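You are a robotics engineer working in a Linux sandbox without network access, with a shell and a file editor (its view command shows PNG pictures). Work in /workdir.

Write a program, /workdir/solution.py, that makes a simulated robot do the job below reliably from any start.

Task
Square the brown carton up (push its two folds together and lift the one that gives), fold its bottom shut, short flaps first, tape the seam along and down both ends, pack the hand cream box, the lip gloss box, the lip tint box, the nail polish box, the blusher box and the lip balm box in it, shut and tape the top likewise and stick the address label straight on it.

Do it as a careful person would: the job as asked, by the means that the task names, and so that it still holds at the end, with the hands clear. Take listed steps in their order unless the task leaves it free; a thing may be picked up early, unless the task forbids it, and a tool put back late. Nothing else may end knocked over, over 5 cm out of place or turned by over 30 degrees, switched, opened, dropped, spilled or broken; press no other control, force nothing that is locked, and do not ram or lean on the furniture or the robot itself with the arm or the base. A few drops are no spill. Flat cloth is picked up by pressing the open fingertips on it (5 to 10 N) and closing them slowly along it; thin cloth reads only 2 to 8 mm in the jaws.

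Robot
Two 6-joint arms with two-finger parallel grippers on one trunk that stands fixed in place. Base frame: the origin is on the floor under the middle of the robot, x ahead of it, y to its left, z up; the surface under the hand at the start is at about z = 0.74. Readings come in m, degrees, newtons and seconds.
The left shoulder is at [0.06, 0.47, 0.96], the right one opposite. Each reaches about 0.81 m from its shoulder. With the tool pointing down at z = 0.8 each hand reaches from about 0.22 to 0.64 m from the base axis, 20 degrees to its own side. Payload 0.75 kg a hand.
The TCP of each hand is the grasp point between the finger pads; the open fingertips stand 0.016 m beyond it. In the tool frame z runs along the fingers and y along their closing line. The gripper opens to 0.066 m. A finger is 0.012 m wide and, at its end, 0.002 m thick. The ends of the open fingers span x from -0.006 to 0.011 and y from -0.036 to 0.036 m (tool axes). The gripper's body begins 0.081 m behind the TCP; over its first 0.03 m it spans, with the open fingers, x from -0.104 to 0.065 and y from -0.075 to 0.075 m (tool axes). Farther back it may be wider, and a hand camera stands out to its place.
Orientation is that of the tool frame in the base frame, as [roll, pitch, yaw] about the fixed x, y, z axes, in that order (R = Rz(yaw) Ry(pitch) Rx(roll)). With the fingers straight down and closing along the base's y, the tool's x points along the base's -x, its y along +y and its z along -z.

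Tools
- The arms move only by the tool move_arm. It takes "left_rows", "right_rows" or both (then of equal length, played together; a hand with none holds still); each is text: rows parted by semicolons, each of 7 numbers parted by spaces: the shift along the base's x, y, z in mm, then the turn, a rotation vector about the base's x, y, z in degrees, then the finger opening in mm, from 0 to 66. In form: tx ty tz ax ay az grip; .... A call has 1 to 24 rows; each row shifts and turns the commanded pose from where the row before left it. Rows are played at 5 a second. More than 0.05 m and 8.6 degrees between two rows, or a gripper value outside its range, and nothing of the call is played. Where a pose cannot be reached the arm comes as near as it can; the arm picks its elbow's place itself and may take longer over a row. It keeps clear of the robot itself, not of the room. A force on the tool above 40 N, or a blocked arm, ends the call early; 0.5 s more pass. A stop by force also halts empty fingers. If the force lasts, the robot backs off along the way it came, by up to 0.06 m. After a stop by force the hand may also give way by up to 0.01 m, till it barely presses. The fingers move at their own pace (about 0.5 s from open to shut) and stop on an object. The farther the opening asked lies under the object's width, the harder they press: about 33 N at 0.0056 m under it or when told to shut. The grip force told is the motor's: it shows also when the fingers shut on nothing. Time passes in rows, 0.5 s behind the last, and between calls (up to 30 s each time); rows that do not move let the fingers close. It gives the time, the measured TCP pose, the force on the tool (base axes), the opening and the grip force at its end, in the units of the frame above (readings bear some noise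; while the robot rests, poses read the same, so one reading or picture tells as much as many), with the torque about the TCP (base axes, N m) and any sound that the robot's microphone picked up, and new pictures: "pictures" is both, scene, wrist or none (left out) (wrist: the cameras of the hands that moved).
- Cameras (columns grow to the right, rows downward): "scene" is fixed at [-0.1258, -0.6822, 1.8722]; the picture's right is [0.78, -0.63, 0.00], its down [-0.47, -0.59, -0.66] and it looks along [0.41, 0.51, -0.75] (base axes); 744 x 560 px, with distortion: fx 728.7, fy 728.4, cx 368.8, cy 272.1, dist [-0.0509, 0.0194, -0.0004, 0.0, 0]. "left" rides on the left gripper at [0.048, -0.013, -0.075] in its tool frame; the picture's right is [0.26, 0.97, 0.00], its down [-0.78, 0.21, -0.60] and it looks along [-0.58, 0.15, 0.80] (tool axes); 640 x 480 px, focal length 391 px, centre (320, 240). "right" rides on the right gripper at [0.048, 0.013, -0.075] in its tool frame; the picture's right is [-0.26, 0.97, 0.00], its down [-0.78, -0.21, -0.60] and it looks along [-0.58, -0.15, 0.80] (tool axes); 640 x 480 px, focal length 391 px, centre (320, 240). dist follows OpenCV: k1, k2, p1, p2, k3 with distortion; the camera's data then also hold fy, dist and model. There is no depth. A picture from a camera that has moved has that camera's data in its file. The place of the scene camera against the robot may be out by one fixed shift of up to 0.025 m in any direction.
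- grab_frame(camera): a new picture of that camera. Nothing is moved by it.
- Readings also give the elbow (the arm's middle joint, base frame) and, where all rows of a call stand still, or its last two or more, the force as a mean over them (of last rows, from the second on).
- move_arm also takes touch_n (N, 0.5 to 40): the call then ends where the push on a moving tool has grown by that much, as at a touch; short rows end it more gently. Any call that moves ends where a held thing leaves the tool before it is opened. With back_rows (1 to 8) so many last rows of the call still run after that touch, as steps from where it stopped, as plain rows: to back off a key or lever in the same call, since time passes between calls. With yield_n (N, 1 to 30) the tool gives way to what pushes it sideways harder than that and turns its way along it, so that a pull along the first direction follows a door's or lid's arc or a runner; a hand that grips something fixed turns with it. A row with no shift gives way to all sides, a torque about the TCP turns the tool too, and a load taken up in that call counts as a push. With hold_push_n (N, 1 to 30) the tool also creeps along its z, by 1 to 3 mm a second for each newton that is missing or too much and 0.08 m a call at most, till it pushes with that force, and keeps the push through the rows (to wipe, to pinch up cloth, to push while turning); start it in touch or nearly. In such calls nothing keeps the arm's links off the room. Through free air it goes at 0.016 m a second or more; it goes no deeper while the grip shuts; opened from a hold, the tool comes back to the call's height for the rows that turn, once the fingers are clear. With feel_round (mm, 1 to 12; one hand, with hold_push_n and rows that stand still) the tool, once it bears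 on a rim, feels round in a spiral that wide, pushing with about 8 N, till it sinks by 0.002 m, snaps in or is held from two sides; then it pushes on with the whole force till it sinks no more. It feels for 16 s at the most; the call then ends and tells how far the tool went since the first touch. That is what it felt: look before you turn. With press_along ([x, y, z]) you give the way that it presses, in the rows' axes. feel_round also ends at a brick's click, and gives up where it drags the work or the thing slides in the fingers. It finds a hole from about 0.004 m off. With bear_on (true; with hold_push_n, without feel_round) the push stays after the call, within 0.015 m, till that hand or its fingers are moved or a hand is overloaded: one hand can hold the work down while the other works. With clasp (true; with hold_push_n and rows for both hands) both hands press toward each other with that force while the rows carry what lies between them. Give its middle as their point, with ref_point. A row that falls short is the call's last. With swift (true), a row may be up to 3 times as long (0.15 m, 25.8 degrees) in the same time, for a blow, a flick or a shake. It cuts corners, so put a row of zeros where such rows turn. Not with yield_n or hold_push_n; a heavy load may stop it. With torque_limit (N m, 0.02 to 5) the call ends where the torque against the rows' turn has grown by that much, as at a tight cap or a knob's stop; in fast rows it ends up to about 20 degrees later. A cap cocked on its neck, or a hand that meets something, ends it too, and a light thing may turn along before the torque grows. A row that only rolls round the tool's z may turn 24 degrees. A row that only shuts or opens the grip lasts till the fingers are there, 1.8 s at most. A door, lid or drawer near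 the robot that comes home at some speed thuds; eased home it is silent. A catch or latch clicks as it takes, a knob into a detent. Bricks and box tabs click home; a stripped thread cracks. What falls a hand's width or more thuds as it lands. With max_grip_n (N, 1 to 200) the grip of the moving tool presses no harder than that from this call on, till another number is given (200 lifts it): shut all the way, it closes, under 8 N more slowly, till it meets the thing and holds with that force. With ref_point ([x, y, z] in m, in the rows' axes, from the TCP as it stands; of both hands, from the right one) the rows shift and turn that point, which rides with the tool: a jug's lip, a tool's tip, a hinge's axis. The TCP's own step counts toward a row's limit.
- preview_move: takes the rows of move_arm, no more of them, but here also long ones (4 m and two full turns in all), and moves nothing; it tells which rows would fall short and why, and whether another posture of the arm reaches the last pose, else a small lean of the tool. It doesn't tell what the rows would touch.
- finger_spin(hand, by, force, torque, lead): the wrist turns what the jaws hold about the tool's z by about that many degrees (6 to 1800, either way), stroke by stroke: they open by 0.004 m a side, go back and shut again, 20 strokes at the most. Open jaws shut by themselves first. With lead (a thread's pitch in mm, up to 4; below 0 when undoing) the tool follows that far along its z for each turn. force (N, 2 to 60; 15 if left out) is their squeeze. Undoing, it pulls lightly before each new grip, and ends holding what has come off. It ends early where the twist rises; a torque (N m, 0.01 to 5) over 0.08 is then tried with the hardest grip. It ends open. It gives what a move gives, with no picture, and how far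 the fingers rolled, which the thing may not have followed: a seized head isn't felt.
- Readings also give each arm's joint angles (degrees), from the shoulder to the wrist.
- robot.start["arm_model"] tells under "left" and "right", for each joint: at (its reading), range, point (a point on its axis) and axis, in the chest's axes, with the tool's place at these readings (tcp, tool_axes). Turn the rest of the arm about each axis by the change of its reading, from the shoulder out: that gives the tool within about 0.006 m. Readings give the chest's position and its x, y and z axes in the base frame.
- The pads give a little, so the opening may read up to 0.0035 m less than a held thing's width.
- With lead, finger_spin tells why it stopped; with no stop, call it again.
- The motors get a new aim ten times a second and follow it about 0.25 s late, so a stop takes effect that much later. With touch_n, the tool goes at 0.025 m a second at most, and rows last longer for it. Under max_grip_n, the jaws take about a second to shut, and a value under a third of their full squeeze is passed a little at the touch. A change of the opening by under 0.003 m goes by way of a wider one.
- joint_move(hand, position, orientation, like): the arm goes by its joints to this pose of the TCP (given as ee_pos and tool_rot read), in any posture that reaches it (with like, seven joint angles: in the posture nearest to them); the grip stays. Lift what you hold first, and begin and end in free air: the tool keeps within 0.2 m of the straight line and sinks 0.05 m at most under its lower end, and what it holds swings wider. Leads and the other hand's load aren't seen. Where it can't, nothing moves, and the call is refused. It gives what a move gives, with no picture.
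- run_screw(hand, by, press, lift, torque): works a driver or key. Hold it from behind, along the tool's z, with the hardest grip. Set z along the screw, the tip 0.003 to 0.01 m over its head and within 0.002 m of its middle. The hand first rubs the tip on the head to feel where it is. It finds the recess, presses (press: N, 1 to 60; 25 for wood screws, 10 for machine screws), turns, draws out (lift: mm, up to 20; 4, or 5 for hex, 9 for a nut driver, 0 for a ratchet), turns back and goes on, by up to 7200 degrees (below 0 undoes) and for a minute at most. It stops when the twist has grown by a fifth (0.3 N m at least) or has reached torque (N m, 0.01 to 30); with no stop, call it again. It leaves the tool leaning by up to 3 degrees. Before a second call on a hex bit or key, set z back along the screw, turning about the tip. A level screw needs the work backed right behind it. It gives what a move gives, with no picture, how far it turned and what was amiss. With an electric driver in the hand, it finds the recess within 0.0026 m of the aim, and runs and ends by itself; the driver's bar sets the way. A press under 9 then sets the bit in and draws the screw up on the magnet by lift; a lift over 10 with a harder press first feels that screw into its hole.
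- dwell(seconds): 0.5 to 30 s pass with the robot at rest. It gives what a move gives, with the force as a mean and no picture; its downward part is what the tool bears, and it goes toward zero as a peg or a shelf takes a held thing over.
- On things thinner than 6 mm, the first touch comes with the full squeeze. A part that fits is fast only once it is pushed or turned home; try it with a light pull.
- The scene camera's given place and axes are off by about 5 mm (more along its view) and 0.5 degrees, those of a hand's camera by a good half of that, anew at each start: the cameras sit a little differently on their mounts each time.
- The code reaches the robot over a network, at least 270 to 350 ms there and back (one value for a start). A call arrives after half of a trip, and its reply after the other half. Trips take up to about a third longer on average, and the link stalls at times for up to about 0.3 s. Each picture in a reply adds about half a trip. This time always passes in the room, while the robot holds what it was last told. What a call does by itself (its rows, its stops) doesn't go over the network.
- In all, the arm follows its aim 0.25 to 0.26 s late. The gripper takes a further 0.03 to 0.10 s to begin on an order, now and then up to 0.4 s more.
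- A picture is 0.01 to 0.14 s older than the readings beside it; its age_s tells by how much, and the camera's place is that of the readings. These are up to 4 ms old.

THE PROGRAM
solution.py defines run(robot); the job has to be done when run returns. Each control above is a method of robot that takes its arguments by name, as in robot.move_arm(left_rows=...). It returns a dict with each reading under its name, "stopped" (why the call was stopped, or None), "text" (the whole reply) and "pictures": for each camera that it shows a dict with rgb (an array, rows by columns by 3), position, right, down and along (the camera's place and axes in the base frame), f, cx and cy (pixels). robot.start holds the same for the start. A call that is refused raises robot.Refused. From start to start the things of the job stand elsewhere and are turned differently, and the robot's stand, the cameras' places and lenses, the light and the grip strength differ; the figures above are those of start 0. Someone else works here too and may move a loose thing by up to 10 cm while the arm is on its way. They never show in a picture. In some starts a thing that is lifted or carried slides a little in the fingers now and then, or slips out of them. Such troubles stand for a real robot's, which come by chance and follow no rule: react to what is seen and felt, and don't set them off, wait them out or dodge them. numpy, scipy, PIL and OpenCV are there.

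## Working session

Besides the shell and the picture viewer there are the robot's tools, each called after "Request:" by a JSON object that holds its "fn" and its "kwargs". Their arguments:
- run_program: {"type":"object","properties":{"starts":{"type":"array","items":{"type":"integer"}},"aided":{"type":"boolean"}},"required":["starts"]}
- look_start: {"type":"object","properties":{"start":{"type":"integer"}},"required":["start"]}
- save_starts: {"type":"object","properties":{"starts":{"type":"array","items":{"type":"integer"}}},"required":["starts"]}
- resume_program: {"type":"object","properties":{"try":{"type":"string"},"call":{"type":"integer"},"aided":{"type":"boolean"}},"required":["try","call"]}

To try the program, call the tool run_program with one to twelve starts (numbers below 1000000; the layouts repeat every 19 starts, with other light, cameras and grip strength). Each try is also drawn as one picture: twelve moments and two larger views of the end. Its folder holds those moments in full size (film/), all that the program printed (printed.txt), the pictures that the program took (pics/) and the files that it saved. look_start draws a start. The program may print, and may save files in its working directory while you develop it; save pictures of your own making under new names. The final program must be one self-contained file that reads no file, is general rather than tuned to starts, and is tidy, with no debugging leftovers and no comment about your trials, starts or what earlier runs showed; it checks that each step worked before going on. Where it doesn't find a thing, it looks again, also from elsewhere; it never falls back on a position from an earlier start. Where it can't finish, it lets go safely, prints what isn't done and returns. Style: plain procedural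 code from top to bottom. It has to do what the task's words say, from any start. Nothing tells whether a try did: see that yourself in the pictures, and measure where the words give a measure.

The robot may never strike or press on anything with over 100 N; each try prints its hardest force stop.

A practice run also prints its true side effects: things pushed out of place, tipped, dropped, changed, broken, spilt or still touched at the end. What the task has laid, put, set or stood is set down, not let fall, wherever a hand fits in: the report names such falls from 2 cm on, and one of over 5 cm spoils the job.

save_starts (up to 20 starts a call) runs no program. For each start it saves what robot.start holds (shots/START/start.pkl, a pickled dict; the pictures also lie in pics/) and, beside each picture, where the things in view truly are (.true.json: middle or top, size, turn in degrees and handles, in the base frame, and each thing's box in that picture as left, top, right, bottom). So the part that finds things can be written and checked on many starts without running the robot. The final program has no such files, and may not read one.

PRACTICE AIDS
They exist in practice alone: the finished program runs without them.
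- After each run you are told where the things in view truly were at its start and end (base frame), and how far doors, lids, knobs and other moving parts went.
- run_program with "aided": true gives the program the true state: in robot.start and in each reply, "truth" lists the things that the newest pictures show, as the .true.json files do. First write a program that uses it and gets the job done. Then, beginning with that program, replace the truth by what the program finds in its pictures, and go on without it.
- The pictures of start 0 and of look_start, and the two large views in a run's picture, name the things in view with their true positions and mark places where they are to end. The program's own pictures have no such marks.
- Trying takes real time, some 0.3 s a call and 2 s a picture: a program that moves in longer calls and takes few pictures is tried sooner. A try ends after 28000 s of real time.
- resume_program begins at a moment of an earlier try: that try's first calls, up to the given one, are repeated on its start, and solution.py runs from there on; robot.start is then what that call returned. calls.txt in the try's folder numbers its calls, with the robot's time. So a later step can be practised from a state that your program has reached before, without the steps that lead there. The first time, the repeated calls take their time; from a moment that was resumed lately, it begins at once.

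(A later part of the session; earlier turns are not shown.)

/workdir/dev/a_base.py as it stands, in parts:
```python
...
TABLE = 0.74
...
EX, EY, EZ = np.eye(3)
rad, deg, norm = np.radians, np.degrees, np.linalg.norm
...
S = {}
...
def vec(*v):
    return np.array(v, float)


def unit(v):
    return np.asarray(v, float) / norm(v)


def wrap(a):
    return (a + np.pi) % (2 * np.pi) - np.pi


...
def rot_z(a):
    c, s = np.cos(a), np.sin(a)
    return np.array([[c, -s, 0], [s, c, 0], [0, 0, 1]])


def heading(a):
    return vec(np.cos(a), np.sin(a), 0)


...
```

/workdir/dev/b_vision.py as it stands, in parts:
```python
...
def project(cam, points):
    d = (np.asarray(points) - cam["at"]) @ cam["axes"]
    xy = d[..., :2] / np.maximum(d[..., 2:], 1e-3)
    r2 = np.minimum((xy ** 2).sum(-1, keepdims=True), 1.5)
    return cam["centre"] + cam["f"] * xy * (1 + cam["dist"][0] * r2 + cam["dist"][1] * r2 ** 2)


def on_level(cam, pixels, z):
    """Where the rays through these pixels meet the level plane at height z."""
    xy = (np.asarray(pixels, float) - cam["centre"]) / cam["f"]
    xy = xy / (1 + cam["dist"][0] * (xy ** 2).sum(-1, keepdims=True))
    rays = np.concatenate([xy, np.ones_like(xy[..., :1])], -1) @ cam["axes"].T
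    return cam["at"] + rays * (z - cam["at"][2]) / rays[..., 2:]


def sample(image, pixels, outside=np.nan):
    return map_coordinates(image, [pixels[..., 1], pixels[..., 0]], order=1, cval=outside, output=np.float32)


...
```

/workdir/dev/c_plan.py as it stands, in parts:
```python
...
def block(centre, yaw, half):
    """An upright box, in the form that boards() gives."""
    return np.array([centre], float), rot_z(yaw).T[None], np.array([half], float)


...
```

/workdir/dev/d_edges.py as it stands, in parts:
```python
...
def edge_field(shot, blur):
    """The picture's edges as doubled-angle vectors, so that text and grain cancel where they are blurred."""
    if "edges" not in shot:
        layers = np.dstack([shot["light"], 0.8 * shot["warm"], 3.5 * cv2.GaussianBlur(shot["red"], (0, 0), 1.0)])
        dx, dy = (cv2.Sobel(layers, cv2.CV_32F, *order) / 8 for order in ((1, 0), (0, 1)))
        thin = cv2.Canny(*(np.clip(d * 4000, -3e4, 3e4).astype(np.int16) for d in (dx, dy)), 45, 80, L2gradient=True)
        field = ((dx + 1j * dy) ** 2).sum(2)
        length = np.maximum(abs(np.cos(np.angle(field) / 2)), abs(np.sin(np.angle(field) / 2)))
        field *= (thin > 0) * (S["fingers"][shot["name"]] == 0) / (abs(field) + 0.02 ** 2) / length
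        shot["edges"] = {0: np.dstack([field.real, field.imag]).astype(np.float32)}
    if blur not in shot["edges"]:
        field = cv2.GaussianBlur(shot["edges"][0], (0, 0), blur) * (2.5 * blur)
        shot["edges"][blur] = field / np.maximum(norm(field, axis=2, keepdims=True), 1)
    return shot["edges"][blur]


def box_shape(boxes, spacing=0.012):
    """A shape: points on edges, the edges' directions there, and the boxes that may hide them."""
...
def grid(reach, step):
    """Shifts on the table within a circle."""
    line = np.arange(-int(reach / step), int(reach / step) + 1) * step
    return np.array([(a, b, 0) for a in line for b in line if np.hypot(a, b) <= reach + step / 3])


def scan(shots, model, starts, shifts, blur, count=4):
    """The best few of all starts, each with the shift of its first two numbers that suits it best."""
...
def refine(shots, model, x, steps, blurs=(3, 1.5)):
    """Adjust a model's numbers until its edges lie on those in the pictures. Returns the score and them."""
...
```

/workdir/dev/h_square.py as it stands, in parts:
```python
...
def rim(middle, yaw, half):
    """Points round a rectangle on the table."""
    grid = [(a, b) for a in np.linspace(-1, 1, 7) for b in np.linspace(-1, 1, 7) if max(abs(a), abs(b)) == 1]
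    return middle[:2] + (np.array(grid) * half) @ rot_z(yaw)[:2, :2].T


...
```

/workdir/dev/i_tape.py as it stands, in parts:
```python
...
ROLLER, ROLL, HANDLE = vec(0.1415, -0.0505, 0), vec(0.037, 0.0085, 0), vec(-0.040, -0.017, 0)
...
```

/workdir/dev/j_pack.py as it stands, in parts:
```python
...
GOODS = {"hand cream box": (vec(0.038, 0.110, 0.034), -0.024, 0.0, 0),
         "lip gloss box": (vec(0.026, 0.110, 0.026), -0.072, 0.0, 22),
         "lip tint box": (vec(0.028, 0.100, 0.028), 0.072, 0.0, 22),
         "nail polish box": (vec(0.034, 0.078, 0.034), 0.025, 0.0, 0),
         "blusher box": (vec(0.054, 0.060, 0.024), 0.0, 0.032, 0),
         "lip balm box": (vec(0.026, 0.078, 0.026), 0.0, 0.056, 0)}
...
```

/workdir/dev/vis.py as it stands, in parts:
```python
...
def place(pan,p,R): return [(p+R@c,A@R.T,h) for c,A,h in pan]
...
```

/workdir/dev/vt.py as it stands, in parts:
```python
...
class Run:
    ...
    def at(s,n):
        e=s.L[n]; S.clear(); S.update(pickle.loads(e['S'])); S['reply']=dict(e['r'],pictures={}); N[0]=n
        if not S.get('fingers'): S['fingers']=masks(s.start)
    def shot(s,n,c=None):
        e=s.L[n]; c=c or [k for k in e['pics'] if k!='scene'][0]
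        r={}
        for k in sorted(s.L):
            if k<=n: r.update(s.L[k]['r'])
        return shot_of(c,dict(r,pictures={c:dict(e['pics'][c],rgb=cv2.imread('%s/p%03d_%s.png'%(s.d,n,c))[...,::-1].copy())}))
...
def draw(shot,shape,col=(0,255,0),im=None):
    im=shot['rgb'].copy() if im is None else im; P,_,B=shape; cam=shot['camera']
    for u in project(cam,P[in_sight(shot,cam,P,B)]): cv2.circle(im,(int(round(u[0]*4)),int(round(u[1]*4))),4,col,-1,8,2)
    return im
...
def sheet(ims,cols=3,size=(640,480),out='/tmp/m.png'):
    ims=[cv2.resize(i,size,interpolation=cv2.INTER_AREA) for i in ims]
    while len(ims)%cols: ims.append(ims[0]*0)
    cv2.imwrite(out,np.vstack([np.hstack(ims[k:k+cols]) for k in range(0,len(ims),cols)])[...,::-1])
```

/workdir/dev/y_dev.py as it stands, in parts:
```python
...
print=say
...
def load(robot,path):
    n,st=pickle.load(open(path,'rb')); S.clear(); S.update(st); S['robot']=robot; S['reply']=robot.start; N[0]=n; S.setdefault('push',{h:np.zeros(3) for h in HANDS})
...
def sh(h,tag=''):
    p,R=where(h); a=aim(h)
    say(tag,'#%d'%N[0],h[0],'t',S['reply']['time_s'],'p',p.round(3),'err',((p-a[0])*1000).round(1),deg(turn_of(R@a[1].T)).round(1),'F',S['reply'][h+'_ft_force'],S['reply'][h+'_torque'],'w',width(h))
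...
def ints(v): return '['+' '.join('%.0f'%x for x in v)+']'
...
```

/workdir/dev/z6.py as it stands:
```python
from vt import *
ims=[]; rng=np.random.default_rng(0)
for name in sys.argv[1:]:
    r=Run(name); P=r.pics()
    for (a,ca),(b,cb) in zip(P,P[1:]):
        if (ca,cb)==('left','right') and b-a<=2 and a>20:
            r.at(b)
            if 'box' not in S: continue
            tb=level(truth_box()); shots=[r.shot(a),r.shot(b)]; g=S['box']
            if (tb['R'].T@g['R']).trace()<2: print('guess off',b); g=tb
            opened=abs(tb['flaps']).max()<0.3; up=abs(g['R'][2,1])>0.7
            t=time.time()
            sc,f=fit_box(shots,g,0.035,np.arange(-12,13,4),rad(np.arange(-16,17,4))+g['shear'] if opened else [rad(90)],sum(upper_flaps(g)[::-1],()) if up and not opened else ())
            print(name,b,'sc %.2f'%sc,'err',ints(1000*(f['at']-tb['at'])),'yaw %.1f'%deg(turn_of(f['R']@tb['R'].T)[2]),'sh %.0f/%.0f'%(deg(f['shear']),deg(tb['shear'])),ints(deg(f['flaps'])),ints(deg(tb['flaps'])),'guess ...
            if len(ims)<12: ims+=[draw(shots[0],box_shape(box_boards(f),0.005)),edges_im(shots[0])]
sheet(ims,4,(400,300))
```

View /tmp/m.png

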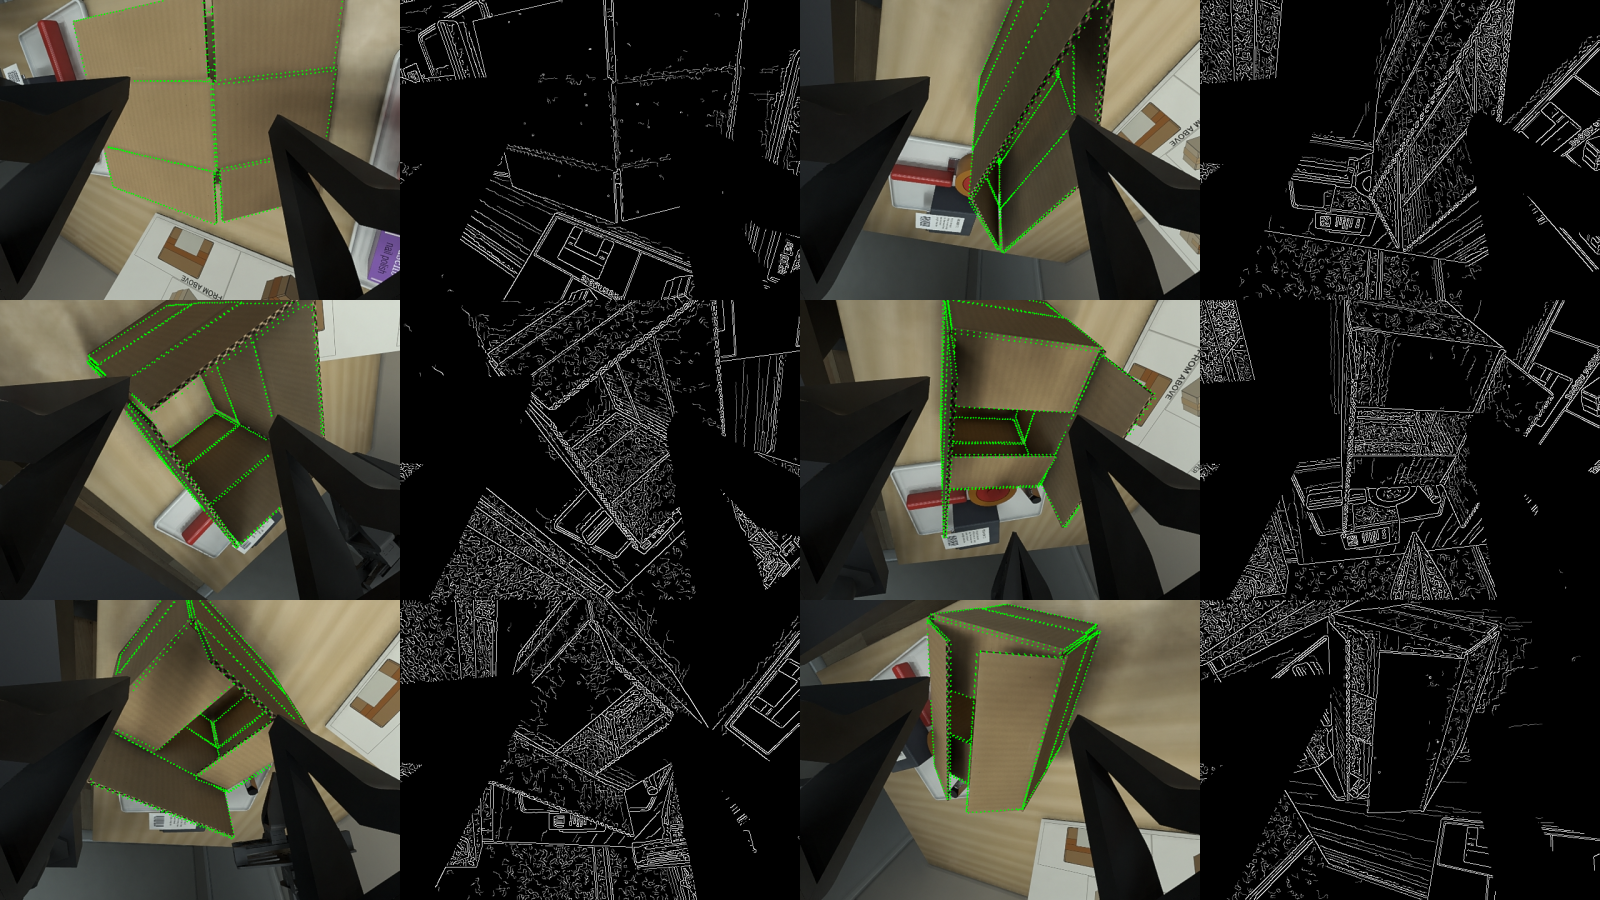

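```bash
cd /workdir/dev; python3 - <<'E'
s=open('d_edges.py').read()
s=s.replace('''        layers = np.dstack([shot["light"], 0.8 * shot["warm"], 3.5 * cv2.GaussianBlur(shot["red"], (0, 0), 1.0)])
''','''        logs = np.log(cv2.GaussianBlur(shot["rgb"].astype(np.float32), (0, 0), 1.0) + 30)
        chroma = cv2.GaussianBlur(logs @ np.float32([[1, 4.5], [0, -5.85], [-1, 1.35]]), (0, 0), 1.0)
        layers = np.dstack([1.25 * logs.mean(2), chroma])
''')
open('d_edges.py','w').write(s)
E
timeout 500 python3 z6.py 055_start6 051_start0 051_start1 051_start13 046_start13 045_start16 045_start1 054_start6| cut -c1-150
cat > z7.py <<'E'
from vt import *
W=json.load(open('wide.json')); A=json.load(open('all_things.json')); rows={}
for name,o in W.items():
    if not o: continue
    r=Run(name); r.at(o['right']); a=A[str(r.start)]; sh=r.shot(o['left']); sr=r.shot(o['right'])
    def col(s,P):
        logs=np.log(cv2.GaussianBlur(s['rgb'].astype(np.float32),(0,0),1.0)+8); px=project(s['camera'],P); k=sample(S['fingers'][s['name']],px,1.0)==0
        if k.sum()<5: return None
        v=np.array([sample(logs[...,c],px[k]) for c in range(3)]).T; return np.median(np.c_[v[:,0]-v[:,1],v[:,2]-v[:,1],v.mean(1)],0)
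    g=np.array([[x,y,0] for x in np.linspace(-1,1,7) for y in np.linspace(-1,1,7)])
    for n in GOODS:
        t=a[n]; P=vec(*t['centre'])+(g*GOODS[n][0]*0.38)@rot_z(rad(t['yaw'])).T+EZ*GOODS[n][0][2]/2; rows.setdefault(n,[]).append(col(sh,P))
    c=np.mean([a[n]['centre'] for n in GOODS],0); c[2]=0.745; R=rot_z(rad(a['hand cream box']['yaw']))
    rows.setdefault('tray',[]).append(col(sh,c+(g*(0.002,0.12,0)+(0.042,0,0))@R.T))
    rows.setdefault('wood',[]).append(col(sh,c+(g*(0.01,0.02,0))+(0.12,0.0,0)+0.05*EX))
    l=vec(*a['address label']['centre']); R=rot_z(rad(a['address label']['yaw']))
    rows.setdefault('label',[]).append(col(sr,l+(g*(0.03,0.05,0))@R.T))
    rows.setdefault('feeder',[]).append(col(sr,l+(g*(0.004,0.03,0)+(0.05,0.025,-0.002))@R.T))
    gun=l*(1,1,0)+R@vec(-0.14,0.036,0.774); G=R@rot_z(np.pi/2)
    rows.setdefault('hub',[]).append(col(sr,gun+(ROLL+g*0.022+0.025*EZ)@G.T))
    rows.setdefault('handle',[]).append(col(sr,gun+(vec(-0.07,-0.017,0.0)+g*(0.035,0.005,0))@G.T))
    rows.setdefault('roll',[]).append(col(sr,gun+np.array([ROLL+0.046*heading(x)+0.025*EZ for x in np.arange(0,6.2,0.2)])@G.T))
for n,v in rows.items():
    v=np.array([x for x in v if x is not None]); print('%-16s'%n,len(v),'min',v.min(0).round(2),'med',np.median(v,0).round(2),'max',v.max(0).round(2),'ang',ints(np.percentile(deg(np.arctan2(v[:,1],v[:,0])),[0,50,100])))
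E
python3 z7.py
```

```text
055_start6 184 sc 0.40 err [-70 -16 0] yaw 0.0 sh 90/89 [90 90 90 90 0 -1 -0 -1] [90 90 90 90 0 -1 -0 -1] guess [-51 -8 0] 0.8s
055_start6 196 sc 0.63 err [-0 -0 -0] yaw 0.2 sh 90/89 [90 90 90 90 0 -3 -3 0] [90 90 90 90 1 -1 1 -1] guess [-4 -2 -0] 1.4s
055_start6 219 sc 0.63 err [-0 -2 0] yaw 0.0 sh 90/89 [90 90 90 90 -72 -69 -69 -84] [90 90 90 90 -72 -72 -75 -72] guess [2 -2 0] 1.1s
055_start6 290 sc 0.64 err [-0 2 -0] yaw -0.3 sh 90/89 [90 90 90 90 -69 87 -69 84] [90 90 90 90 -71 88 -75 83] guess [-1 -1 -0] 1.2s
055_start6 300 sc 0.59 err [3 2 -0] yaw 0.5 sh 90/89 [90 90 90 90 -72 87 -72 81] [90 90 90 90 -71 88 -75 82] guess [-1 7 -0] 1.2s
055_start6 315 sc 0.68 err [-1 -0 0] yaw -0.5 sh 90/89 [90 90 90 90 39 87 39 87] [90 90 90 90 41 88 39 86] guess [4 4 0] 1.1s
055_start6 379 sc 0.20 err [-5 4 0] yaw -1.1 sh 90/89 [90 90 90 90 96 63 36 54] [90 90 90 90 90 90 90 90] guess [0 -0 0] 0.8s
055_start6 395 sc 0.44 err [0 -2 -0] yaw -0.7 sh 90/89 [90 90 90 90 93 48 63 -18] [90 90 90 90 90 90 90 90] guess [-5 2 -0] 1.0s
051_start0 47 sc 0.50 err [-2 -1 -1] yaw -0.2 sh 39/39 [0 0 0 0 0 0 0 0] [-0 -0 0 0 0 -0 0 0] guess [3 10 10] 1.5s
051_start1 47 sc 0.46 err [0 -0 -1] yaw 0.3 sh 36/36 [0 0 0 0 0 0 0 0] [0 -0 0 0 0 0 0 0] guess [-0 7 13] 1.4s
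051_start13 57 sc 0.46 err [-1 -1 -1] yaw 0.5 sh 34/34 [0 0 0 0 0 0 0 0] [0 0 0 0 1 -0 0 -0] guess [-11 -6 14] 1.5s
046_start13 56 sc 0.48 err [-0 -2 -0] yaw 0.4 sh 50/49 [0 0 0 0 0 0 0 0] [0 0 0 0 0 -0 0 0] guess [-1 47 4] 1.6s
046_start13 68 sc 0.59 err [-2 0 1] yaw 0.1 sh 50/50 [0 0 0 0 0 -0 0 0] [1 0 1 0 0 1 0 -1] guess [-4 -2 1] 2.0s
046_start13 84 sc 0.60 err [-2 -1 0] yaw -0.1 sh 92/92 [1 0 1 0 0 1 0 -1] [-0 -0 1 0 0 -0 1 -1] guess [0 0 0] 2.1s
046_start13 97 sc 0.57 err [-1 -1 0] yaw -0.0 sh 90/90 [0 81 0 90 0 -0 1 -1] [-0 81 1 89 0 -0 1 -1] guess [-1 -3 0] 1.2s
045_start16 50 sc 0.46 err [-1 -1 -1] yaw -0.3 sh 92/92 [0 0 0 0 0 0 0 0] [0 0 0 0 0 0 0 0] guess [-5 2 -1] 1.4s
045_start16 63 sc 0.61 err [-1 -1 1] yaw -0.7 sh 83/82 [0 0 0 0 0 0 0 0] [0 0 1 0 0 0 1 0] guess [-3 -15 1] 2.1s
045_start16 78 sc 0.52 err [-1 -2 0] yaw -1.0 sh 90/87 [0 84 0 87 0 0 1 0] [-1 83 -0 88 0 0 1 0] guess [-1 -3 0] 1.4s
045_start1 51 sc 0.17 err [35 58 28] yaw 0.5 sh 97/36 [0 0 0 0 0 0 0 0] [0 0 0 0 0 0 1 2] guess [29 17 28] 2.0s
054_start6 173 sc 0.38 err [-1 1 1] yaw -0.5 sh 90/89 [93 -18 96 15 0 -1 -0 -1] [90 90 90 90 0 -1 -0 -1] guess [-2 3 1] 1.4s
054_start6 185 sc 0.21 err [97 -0 0] yaw -0.0 sh 90/89 [90 90 90 90 0 -1 -0 -1] [90 90 90 90 0 -1 -0 -1] guess [69 0 0] 0.8s
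054_start6 197 sc 0.65 err [0 -0 -0] yaw -0.0 sh 90/89 [90 90 90 90 0 -3 -3 -3] [90 90 90 90 0 -1 1 -1] guess [-3 -1 -0] 1.4s
054_start6 220 sc 0.65 err [-0 -2 0] yaw -0.3 sh 90/89 [90 90 90 90 -72 -69 -69 -87] [90 90 90 90 -73 -72 -76 -72] guess [1 -3 0] 1.3s
hand cream box   20 min [-0.42 -0.31  4.64] med [-0.35 -0.21  4.91] max [-0.26 -0.19  5.17] ang [-155 -148 -133]
lip gloss box    19 min [0.35 0.1  4.96] med [0.39 0.18 5.19] max [0.48 0.22 5.31] ang [14 24 30]
lip tint box     18 min [ 0.24 -0.04  4.43] med [0.98 0.06 4.67] max [1.14 0.14 5.34] ang [-4 4 7]
nail polish box  20 min [0.2  0.37 4.6 ] med [0.29 0.56 4.9 ] max [0.36 0.62 5.15] ang [53 62 66]
blusher box      19 min [ 0.18 -0.52  4.78] med [ 0.39 -0.41  5.01] max [ 0.49 -0.15  5.39] ang [-50 -45 -41]
lip balm box     18 min [-0.49  0.05  4.58] med [-0.38  0.21  5.02] max [-0.1   0.29  5.45] ang [148 150 160]
tray             20 min [-0.04 -0.08  5.04] med [-0.   -0.03  5.22] max [0.06 0.01 5.49] ang [-138 -70 178]
wood             20 min [ 0.08 -0.32  4.89] med [ 0.11 -0.26  5.06] max [ 0.19 -0.2   5.15] ang [-72 -63 -60]
label            20 min [-0.05 -0.06  5.11] med [-0.02 -0.02  5.35] max [0.07 0.03 5.56] ang [-130 -30 166]
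feeder           15 min [-0.1  -0.    4.07] med [-0.04  0.04  4.18] max [0.03 0.11 4.31] ang [-179 132 178]
hub              16 min [ 0.86 -0.14  4.29] med [ 0.97 -0.09  4.5 ] max [ 1.07 -0.02  4.58] ang [-8 -5 -2]
handle           20 min [ 0.52 -0.1   4.33] med [ 0.71 -0.06  4.66] max [0.92 0.03 4.87] ang [-7 -4 4]
roll             19 min [ 0.35 -0.87  4.4 ] med [ 0.39 -0.77  4.66] max [ 0.47 -0.61  4.72] ang [-66 -64 -59]
```

```bash
cd /workdir/dev; cat > l_things.py <<'E'


# ---------------------------------------------------------------- finding the goods, the gun and the label

# Hue (degrees), how far it may be off, and the least strength of each colour.
COLOURS = {"hand cream box": (-148, 28, 0.15), "lip gloss box": (25, 13, 0.2), "lip tint box": (2, 11, 0.45),
           "nail polish box": (62, 16, 0.25), "blusher box": (-42, 11, 0.3), "lip balm box": (150, 28, 0.15),
           "gun": (-3, 14, 0.45)}
GOODS_TRAY, TOOL_TRAY, FEEDER = vec(0.115, 0.15, 0.0065), vec(0.14, 0.18, 0.0065), vec(0.059, 0.06, 0.0375)
TRAY_FLOOR = TABLE + 0.005


def colour_mask(shot, name):
    """The pixels of a thing's colour, after balancing on what is white in the picture."""
    if "hue" not in shot:
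        logs = np.log(cv2.GaussianBlur(shot["rgb"].astype(np.float32), (0, 0), 1.3) + 8)
        hue = logs[..., 0] - logs[..., 1] + 1j * (logs[..., 2] - logs[..., 1])
        white = hue[(abs(hue) < 0.13) & (shot["light"] > 4.7) & (shot["rgb"].max(2) < 250)]
        shot["hue"] = hue - (white.mean() if len(white) > 2000 else 0)
    angle, spread, least = COLOURS[name]
    turned = shot["hue"] * np.exp(-1j * rad(angle))
    return ((abs(np.angle(turned)) < rad(spread)) & (turned.real > least) & (shot["light"] > 3.2)).astype(np.uint8)


def blobs(shots, mask_of, z, area):
    """The middles of patches in the pictures, taken to lie at a height; those nearest to an area first."""
    found = []
    for shot in shots:
        mask = cv2.morphologyEx(cv2.morphologyEx(mask_of(shot), cv2.MORPH_OPEN, np.ones((3, 3))), cv2.MORPH_CLOSE, np.ones((9, 9)))
        for contour in cv2.findContours(mask, cv2.RETR_EXTERNAL, cv2.CHAIN_APPROX_SIMPLE)[0]:
            hull = on_level(shot["camera"], cv2.convexHull(contour)[:, 0], z)[:, :2].astype(np.float32)
            m = cv2.moments(hull)
            if 0.2 * area < m["m00"] < 3.5 * area:
                found.append((abs(np.log(m["m00"] / area)), vec(m["m10"], m["m01"]) / m["m00"]))
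    middles = []
    for _, middle in sorted(found, key=lambda item: item[0]):
        if middle[0] < 0.75 and all(norm(middle - other) > 0.015 for other in middles):
            middles.append(middle)
    return middles[:3]


def share_in(shots, mask_of, points):
    """The share of the points that lie in a mask, in the picture where it is greatest."""
    return max(sample(mask_of(s).astype(np.float32), project(s["camera"], points), 0.0).mean() for s in shots)


def find_block(shots, half, z, places, reach, yaws=None, mask_of=None):
    """The best fit (score, x y yaw) of an upright box near some places, if wanted of a colour."""
    def model(x):
        return box_shape(block(vec(x[0], x[1], z), x[2], half), min(0.012, half[0] / 4))

    starts = [vec(*place[:2], yaw) for place in places for yaw in (rad(np.arange(0, 180, 6)) if yaws is None else yaws)]
    best = (0.0, None)
    for x in scan(shots, model, starts, grid(reach, 0.004), 4, 8):
        score, x = refine(shots, model, x, (0.001, 0.001, 0.01))
        if mask_of:
            top = np.column_stack([rim(x, x[2], 0.7 * half[:2]), np.full(24, z + half[2])])
            score *= min(1, 0.3 + share_in(shots, mask_of, top))
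        best = max(best, (score, x), key=lambda item: item[0])
    return best


def find_good(shots, name, floor=TRAY_FLOOR):
    size = GOODS[name][0]
    masks = {id(s): colour_mask(s, name) for s in shots}
    places = blobs(shots, lambda s: masks[id(s)], floor + 0.8 * size[2], 1.3 * size[0] * size[1])
    return find_block(shots, size / 2, floor + size[2] / 2, places, 0.2 * size[1], mask_of=lambda s: masks[id(s)])
E
cat > z8.py <<'E'
from vt import *
W=json.load(open('wide.json')); A=json.load(open('all_things.json')); ims=[]
for name,o in W.items():
    if not o: continue
    r=Run(name); r.at(o['right']); a=A[str(r.start)]; sh=[r.shot(o['left'])]; t=time.time(); out=[]; im=None; F=[]
    for n in GOODS:
        sc,x=find_good(sh,n)
        if x is None: out.append('none'); continue
        F.append(x); out.append('%.2f%s'%(sc,ints([*(1000*(x[:2]-a[n]['centre'][:2])),deg(wrap(2*(x[2]-rad(a[n]['yaw'])))/2)])))
        im=draw(sh[0],box_shape(block(vec(*x[:2],TRAY_FLOOR+GOODS[n][0][2]/2),x[2],GOODS[n][0]/2),0.004),im=im)
    sc,x=find_block(sh,GOODS_TRAY,TABLE+0.0065,[np.median(F,0)],0.06)
    c=np.mean([a[n]['centre'] for n in GOODS],0); out.append('T%.2f%s'%(sc,ints([*(1000*(x[:2]-c[:2])),deg(wrap(2*(x[2]-rad(a[n]['yaw'])))/2)])))
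    ims.append(draw(sh[0],box_shape(block(vec(*x[:2],0.7465),x[2],GOODS_TRAY),0.004),im=im))
    print(name,*out,'%.0fs'%(time.time()-t))
sheet(ims[:12],4,(400,300))
E
timeout 550 python3 z8.py
```

```text
045_start0 0.69[-3 2 0] 0.68[-3 2 1] 0.68[-4 2 1] 0.70[-4 2 -0] 0.61[-4 2 1] 0.57[-4 2 1] T0.70[-3 1 1] 2s
045_start1 0.66[-0 8 0] 0.59[-1 7 1] 0.57[0 7 0] 0.66[-0 8 0] 0.60[-1 7 0] 0.63[-1 6 1] T0.64[2 7 1] 3s
045_start10 0.73[8 4 -1] 0.56[9 3 -1] 0.30[-15 5 -3] 0.61[6 4 -1] 0.46[8 5 -1] 0.55[8 5 -0] T0.70[8 4 -0] 2s
045_start12 0.71[-4 1 0] 0.64[-4 0 0] 0.12[-52 14 -11] 0.63[-5 1 0] 0.52[-3 1 1] 0.67[-3 2 0] T0.69[-6 2 0] 2s
045_start16 0.64[3 -5 0] 0.59[3 -5 -0] 0.54[1 -3 -0] 0.59[3 -4 -1] 0.40[3 -3 -0] 0.12[26 -15 80] T0.62[0 -4 -0] 2s
045_start4 0.64[5 1 -0] 0.59[6 1 0] 0.31[8 3 0] 0.63[5 1 0] 0.58[7 2 -0] 0.69[7 2 -1] T0.71[7 1 -0] 2s
045_start6 0.52[4 -3 1] 0.65[5 -3 -0] 0.70[3 -3 -0] 0.67[4 -3 -0] 0.51[3 -3 -0] 0.50[4 -2 -0] T0.66[1 -3 -0] 2s
045_start8 0.73[1 -0 -1] 0.54[2 -0 -1] 0.64[1 -0 -0] 0.45[1 -2 0] 0.64[1 0 -1] 0.56[1 1 0] T0.70[1 -1 -0] 2s
045_start9 0.70[-1 4 0] none 0.54[-1 3 -1] 0.65[-1 4 0] 0.61[-1 3 0] 0.43[-0 4 -0] T0.65[-2 3 -0] 2s
046_start10 0.73[5 -0 -0] 0.54[6 0 -1] 0.28[-18 -1 -0] 0.60[5 -0 0] 0.48[5 -1 -0] 0.59[6 -0 0] T0.69[5 -0 0] 3s
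046_start13 0.69[6 -1 -0] 0.69[-0 -3 1] none 0.53[1 -2 -1] 0.19[362 -242 36] none T0.67[-3 -4 0] 3s
046_start16 0.65[5 -5 0] 0.58[5 -5 -0] 0.54[3 -3 -0] 0.60[5 -5 -1] 0.42[5 -3 -0] 0.14[26 -22 82] T0.63[3 -4 -0] 3s
046_start4 0.70[5 0 -0] 0.62[6 -0 -0] 0.37[7 3 1] 0.62[5 0 0] 0.57[7 1 -0] 0.69[7 1 -1] T0.71[7 0 -0] 3s
046_start8 0.72[-1 1 -1] 0.54[-0 1 -1] 0.63[-1 1 -1] 0.45[-2 -0 1] 0.66[-1 1 -1] 0.56[-1 1 -0] T0.70[-2 0 -0] 2s
051_start0 0.69[-3 0 0] 0.68[-2 1 1] 0.67[-4 1 0] 0.70[-3 0 -0] 0.63[-3 1 1] 0.59[-3 1 1] T0.70[-2 -0 0] 2s
051_start1 0.65[-1 7 0] 0.59[-1 6 1] 0.59[-0 6 0] 0.65[-1 7 0] 0.61[-1 6 0] 0.64[-2 5 1] T0.63[1 6 1] 2s
051_start12 0.70[-5 1 0] 0.65[-5 0 0] 0.12[-53 14 -11] 0.62[-6 1 0] 0.52[-4 2 1] 0.66[-3 2 0] T0.68[-9 2 0] 2s
051_start13 0.68[5 -1 0] 0.68[-1 -3 1] none 0.52[0 -2 -1] 0.19[363 -242 35] none T0.42[29 4 0] 2s
051_start4 0.65[5 0 -0] 0.59[6 0 -0] 0.35[7 3 1] 0.63[5 0 0] 0.58[6 1 -0] 0.68[7 1 -1] T0.70[7 -0 -1] 2s
051_start6 0.52[4 -1 0] 0.64[6 -1 -0] 0.71[3 -0 -0] 0.68[4 -2 -1] 0.52[4 -0 -1] 0.53[5 -0 -0] T0.66[1 -1 -0] 2s
```

View /tmp/m.png

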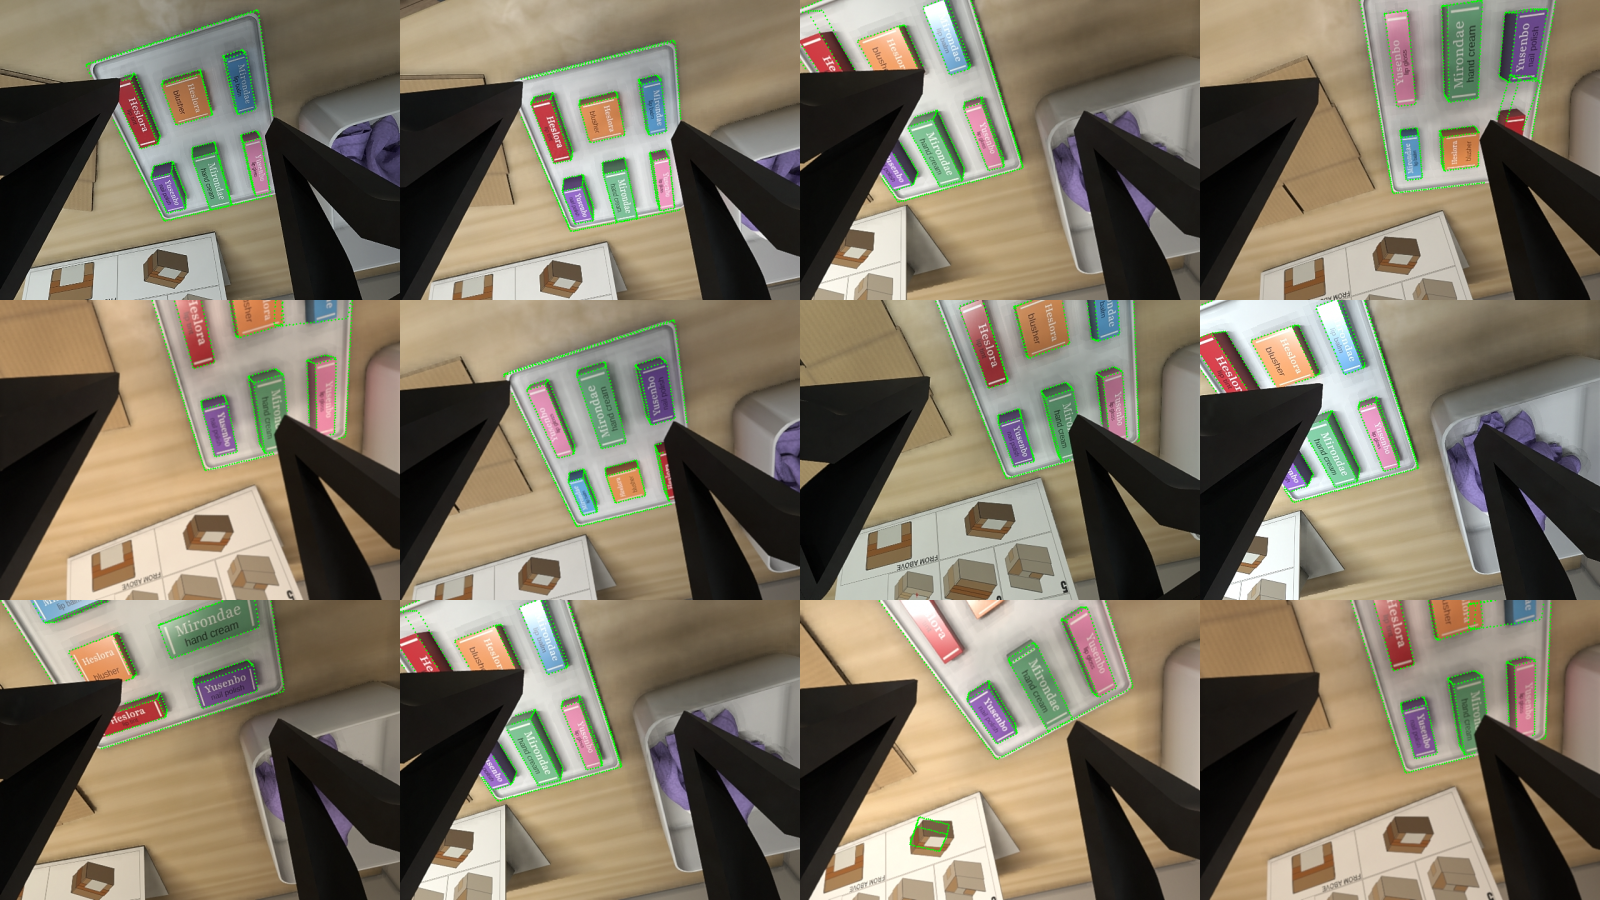

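```bash
cd /workdir/dev
cat >> l_things.py <<'E'


def ring(centre, radius, count=36):
    a = np.arange(count) * 2 * np.pi / count
    return centre + radius * np.column_stack([np.cos(a), np.sin(a), 0 * a]), np.column_stack([-np.sin(a), np.cos(a), 0 * a])


def line(a, b, count=12):
    return np.linspace(a, b, count), np.tile(unit(np.subtract(b, a)), (count, 1))
E
cat > z9.py <<'E'
from vt import *
W=json.load(open('wide.json')); A=json.load(open('all_things.json')); ims=[]
for name in ('045_start0','051_start12'):
    r=Run(name); o=W[name]; r.at(o['right']); a=A[str(r.start)]; s=r.shot(o['right'])
    ims.append(cv2.resize(s['rgb'][0:360,80:640],None,fx=1.4,fy=1.4,interpolation=cv2.INTER_CUBIC))
r=Run('055_start6'); r.at(395); s=r.shot(395,'right'); s2=r.shot(394,'left')
ims.append(cv2.resize(s2['rgb'][::-1,::-1][40:280,230:603],(784,504),interpolation=cv2.INTER_CUBIC))
s=r.shot(324,'left'); ims.append(cv2.resize(s['rgb'][150:480,60:573],(784,504),interpolation=cv2.INTER_CUBIC))
sheet(ims,2,(784,504))
for k in (0,12):
  for t in json.load(open('/workdir/shots/%d/pics/000_scene.true.json'%k))['things']:
    if t['name'] in('red tape gun','label feeder','address label','white tool tray'): print({k:v for k,v in t.items() if k!='box'})
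E
python3 z9.py
```

```text
{'name': 'address label', 'centre': [0.429, -0.448, 0.82], 'size': [0.076, 0.114, 0.0], 'yaw': -85.0, 'tilt': 0, 'foot_top_z': [0.819, 0.821]}
{'name': 'address label', 'centre': [0.46, -0.359, 0.82], 'size': [0.076, 0.114, 0.0], 'yaw': -88.0, 'tilt': 0, 'foot_top_z': [0.819, 0.821]}
{'name': 'red tape gun', 'centre': [0.492, -0.218, 0.774], 'size': [0.307, 0.125, 0.058], 'yaw': 2.0, 'tilt': 0, 'foot_top_z': [0.745, 0.803], 'handles': [[0.399, -0.238, 0.774]]}
```

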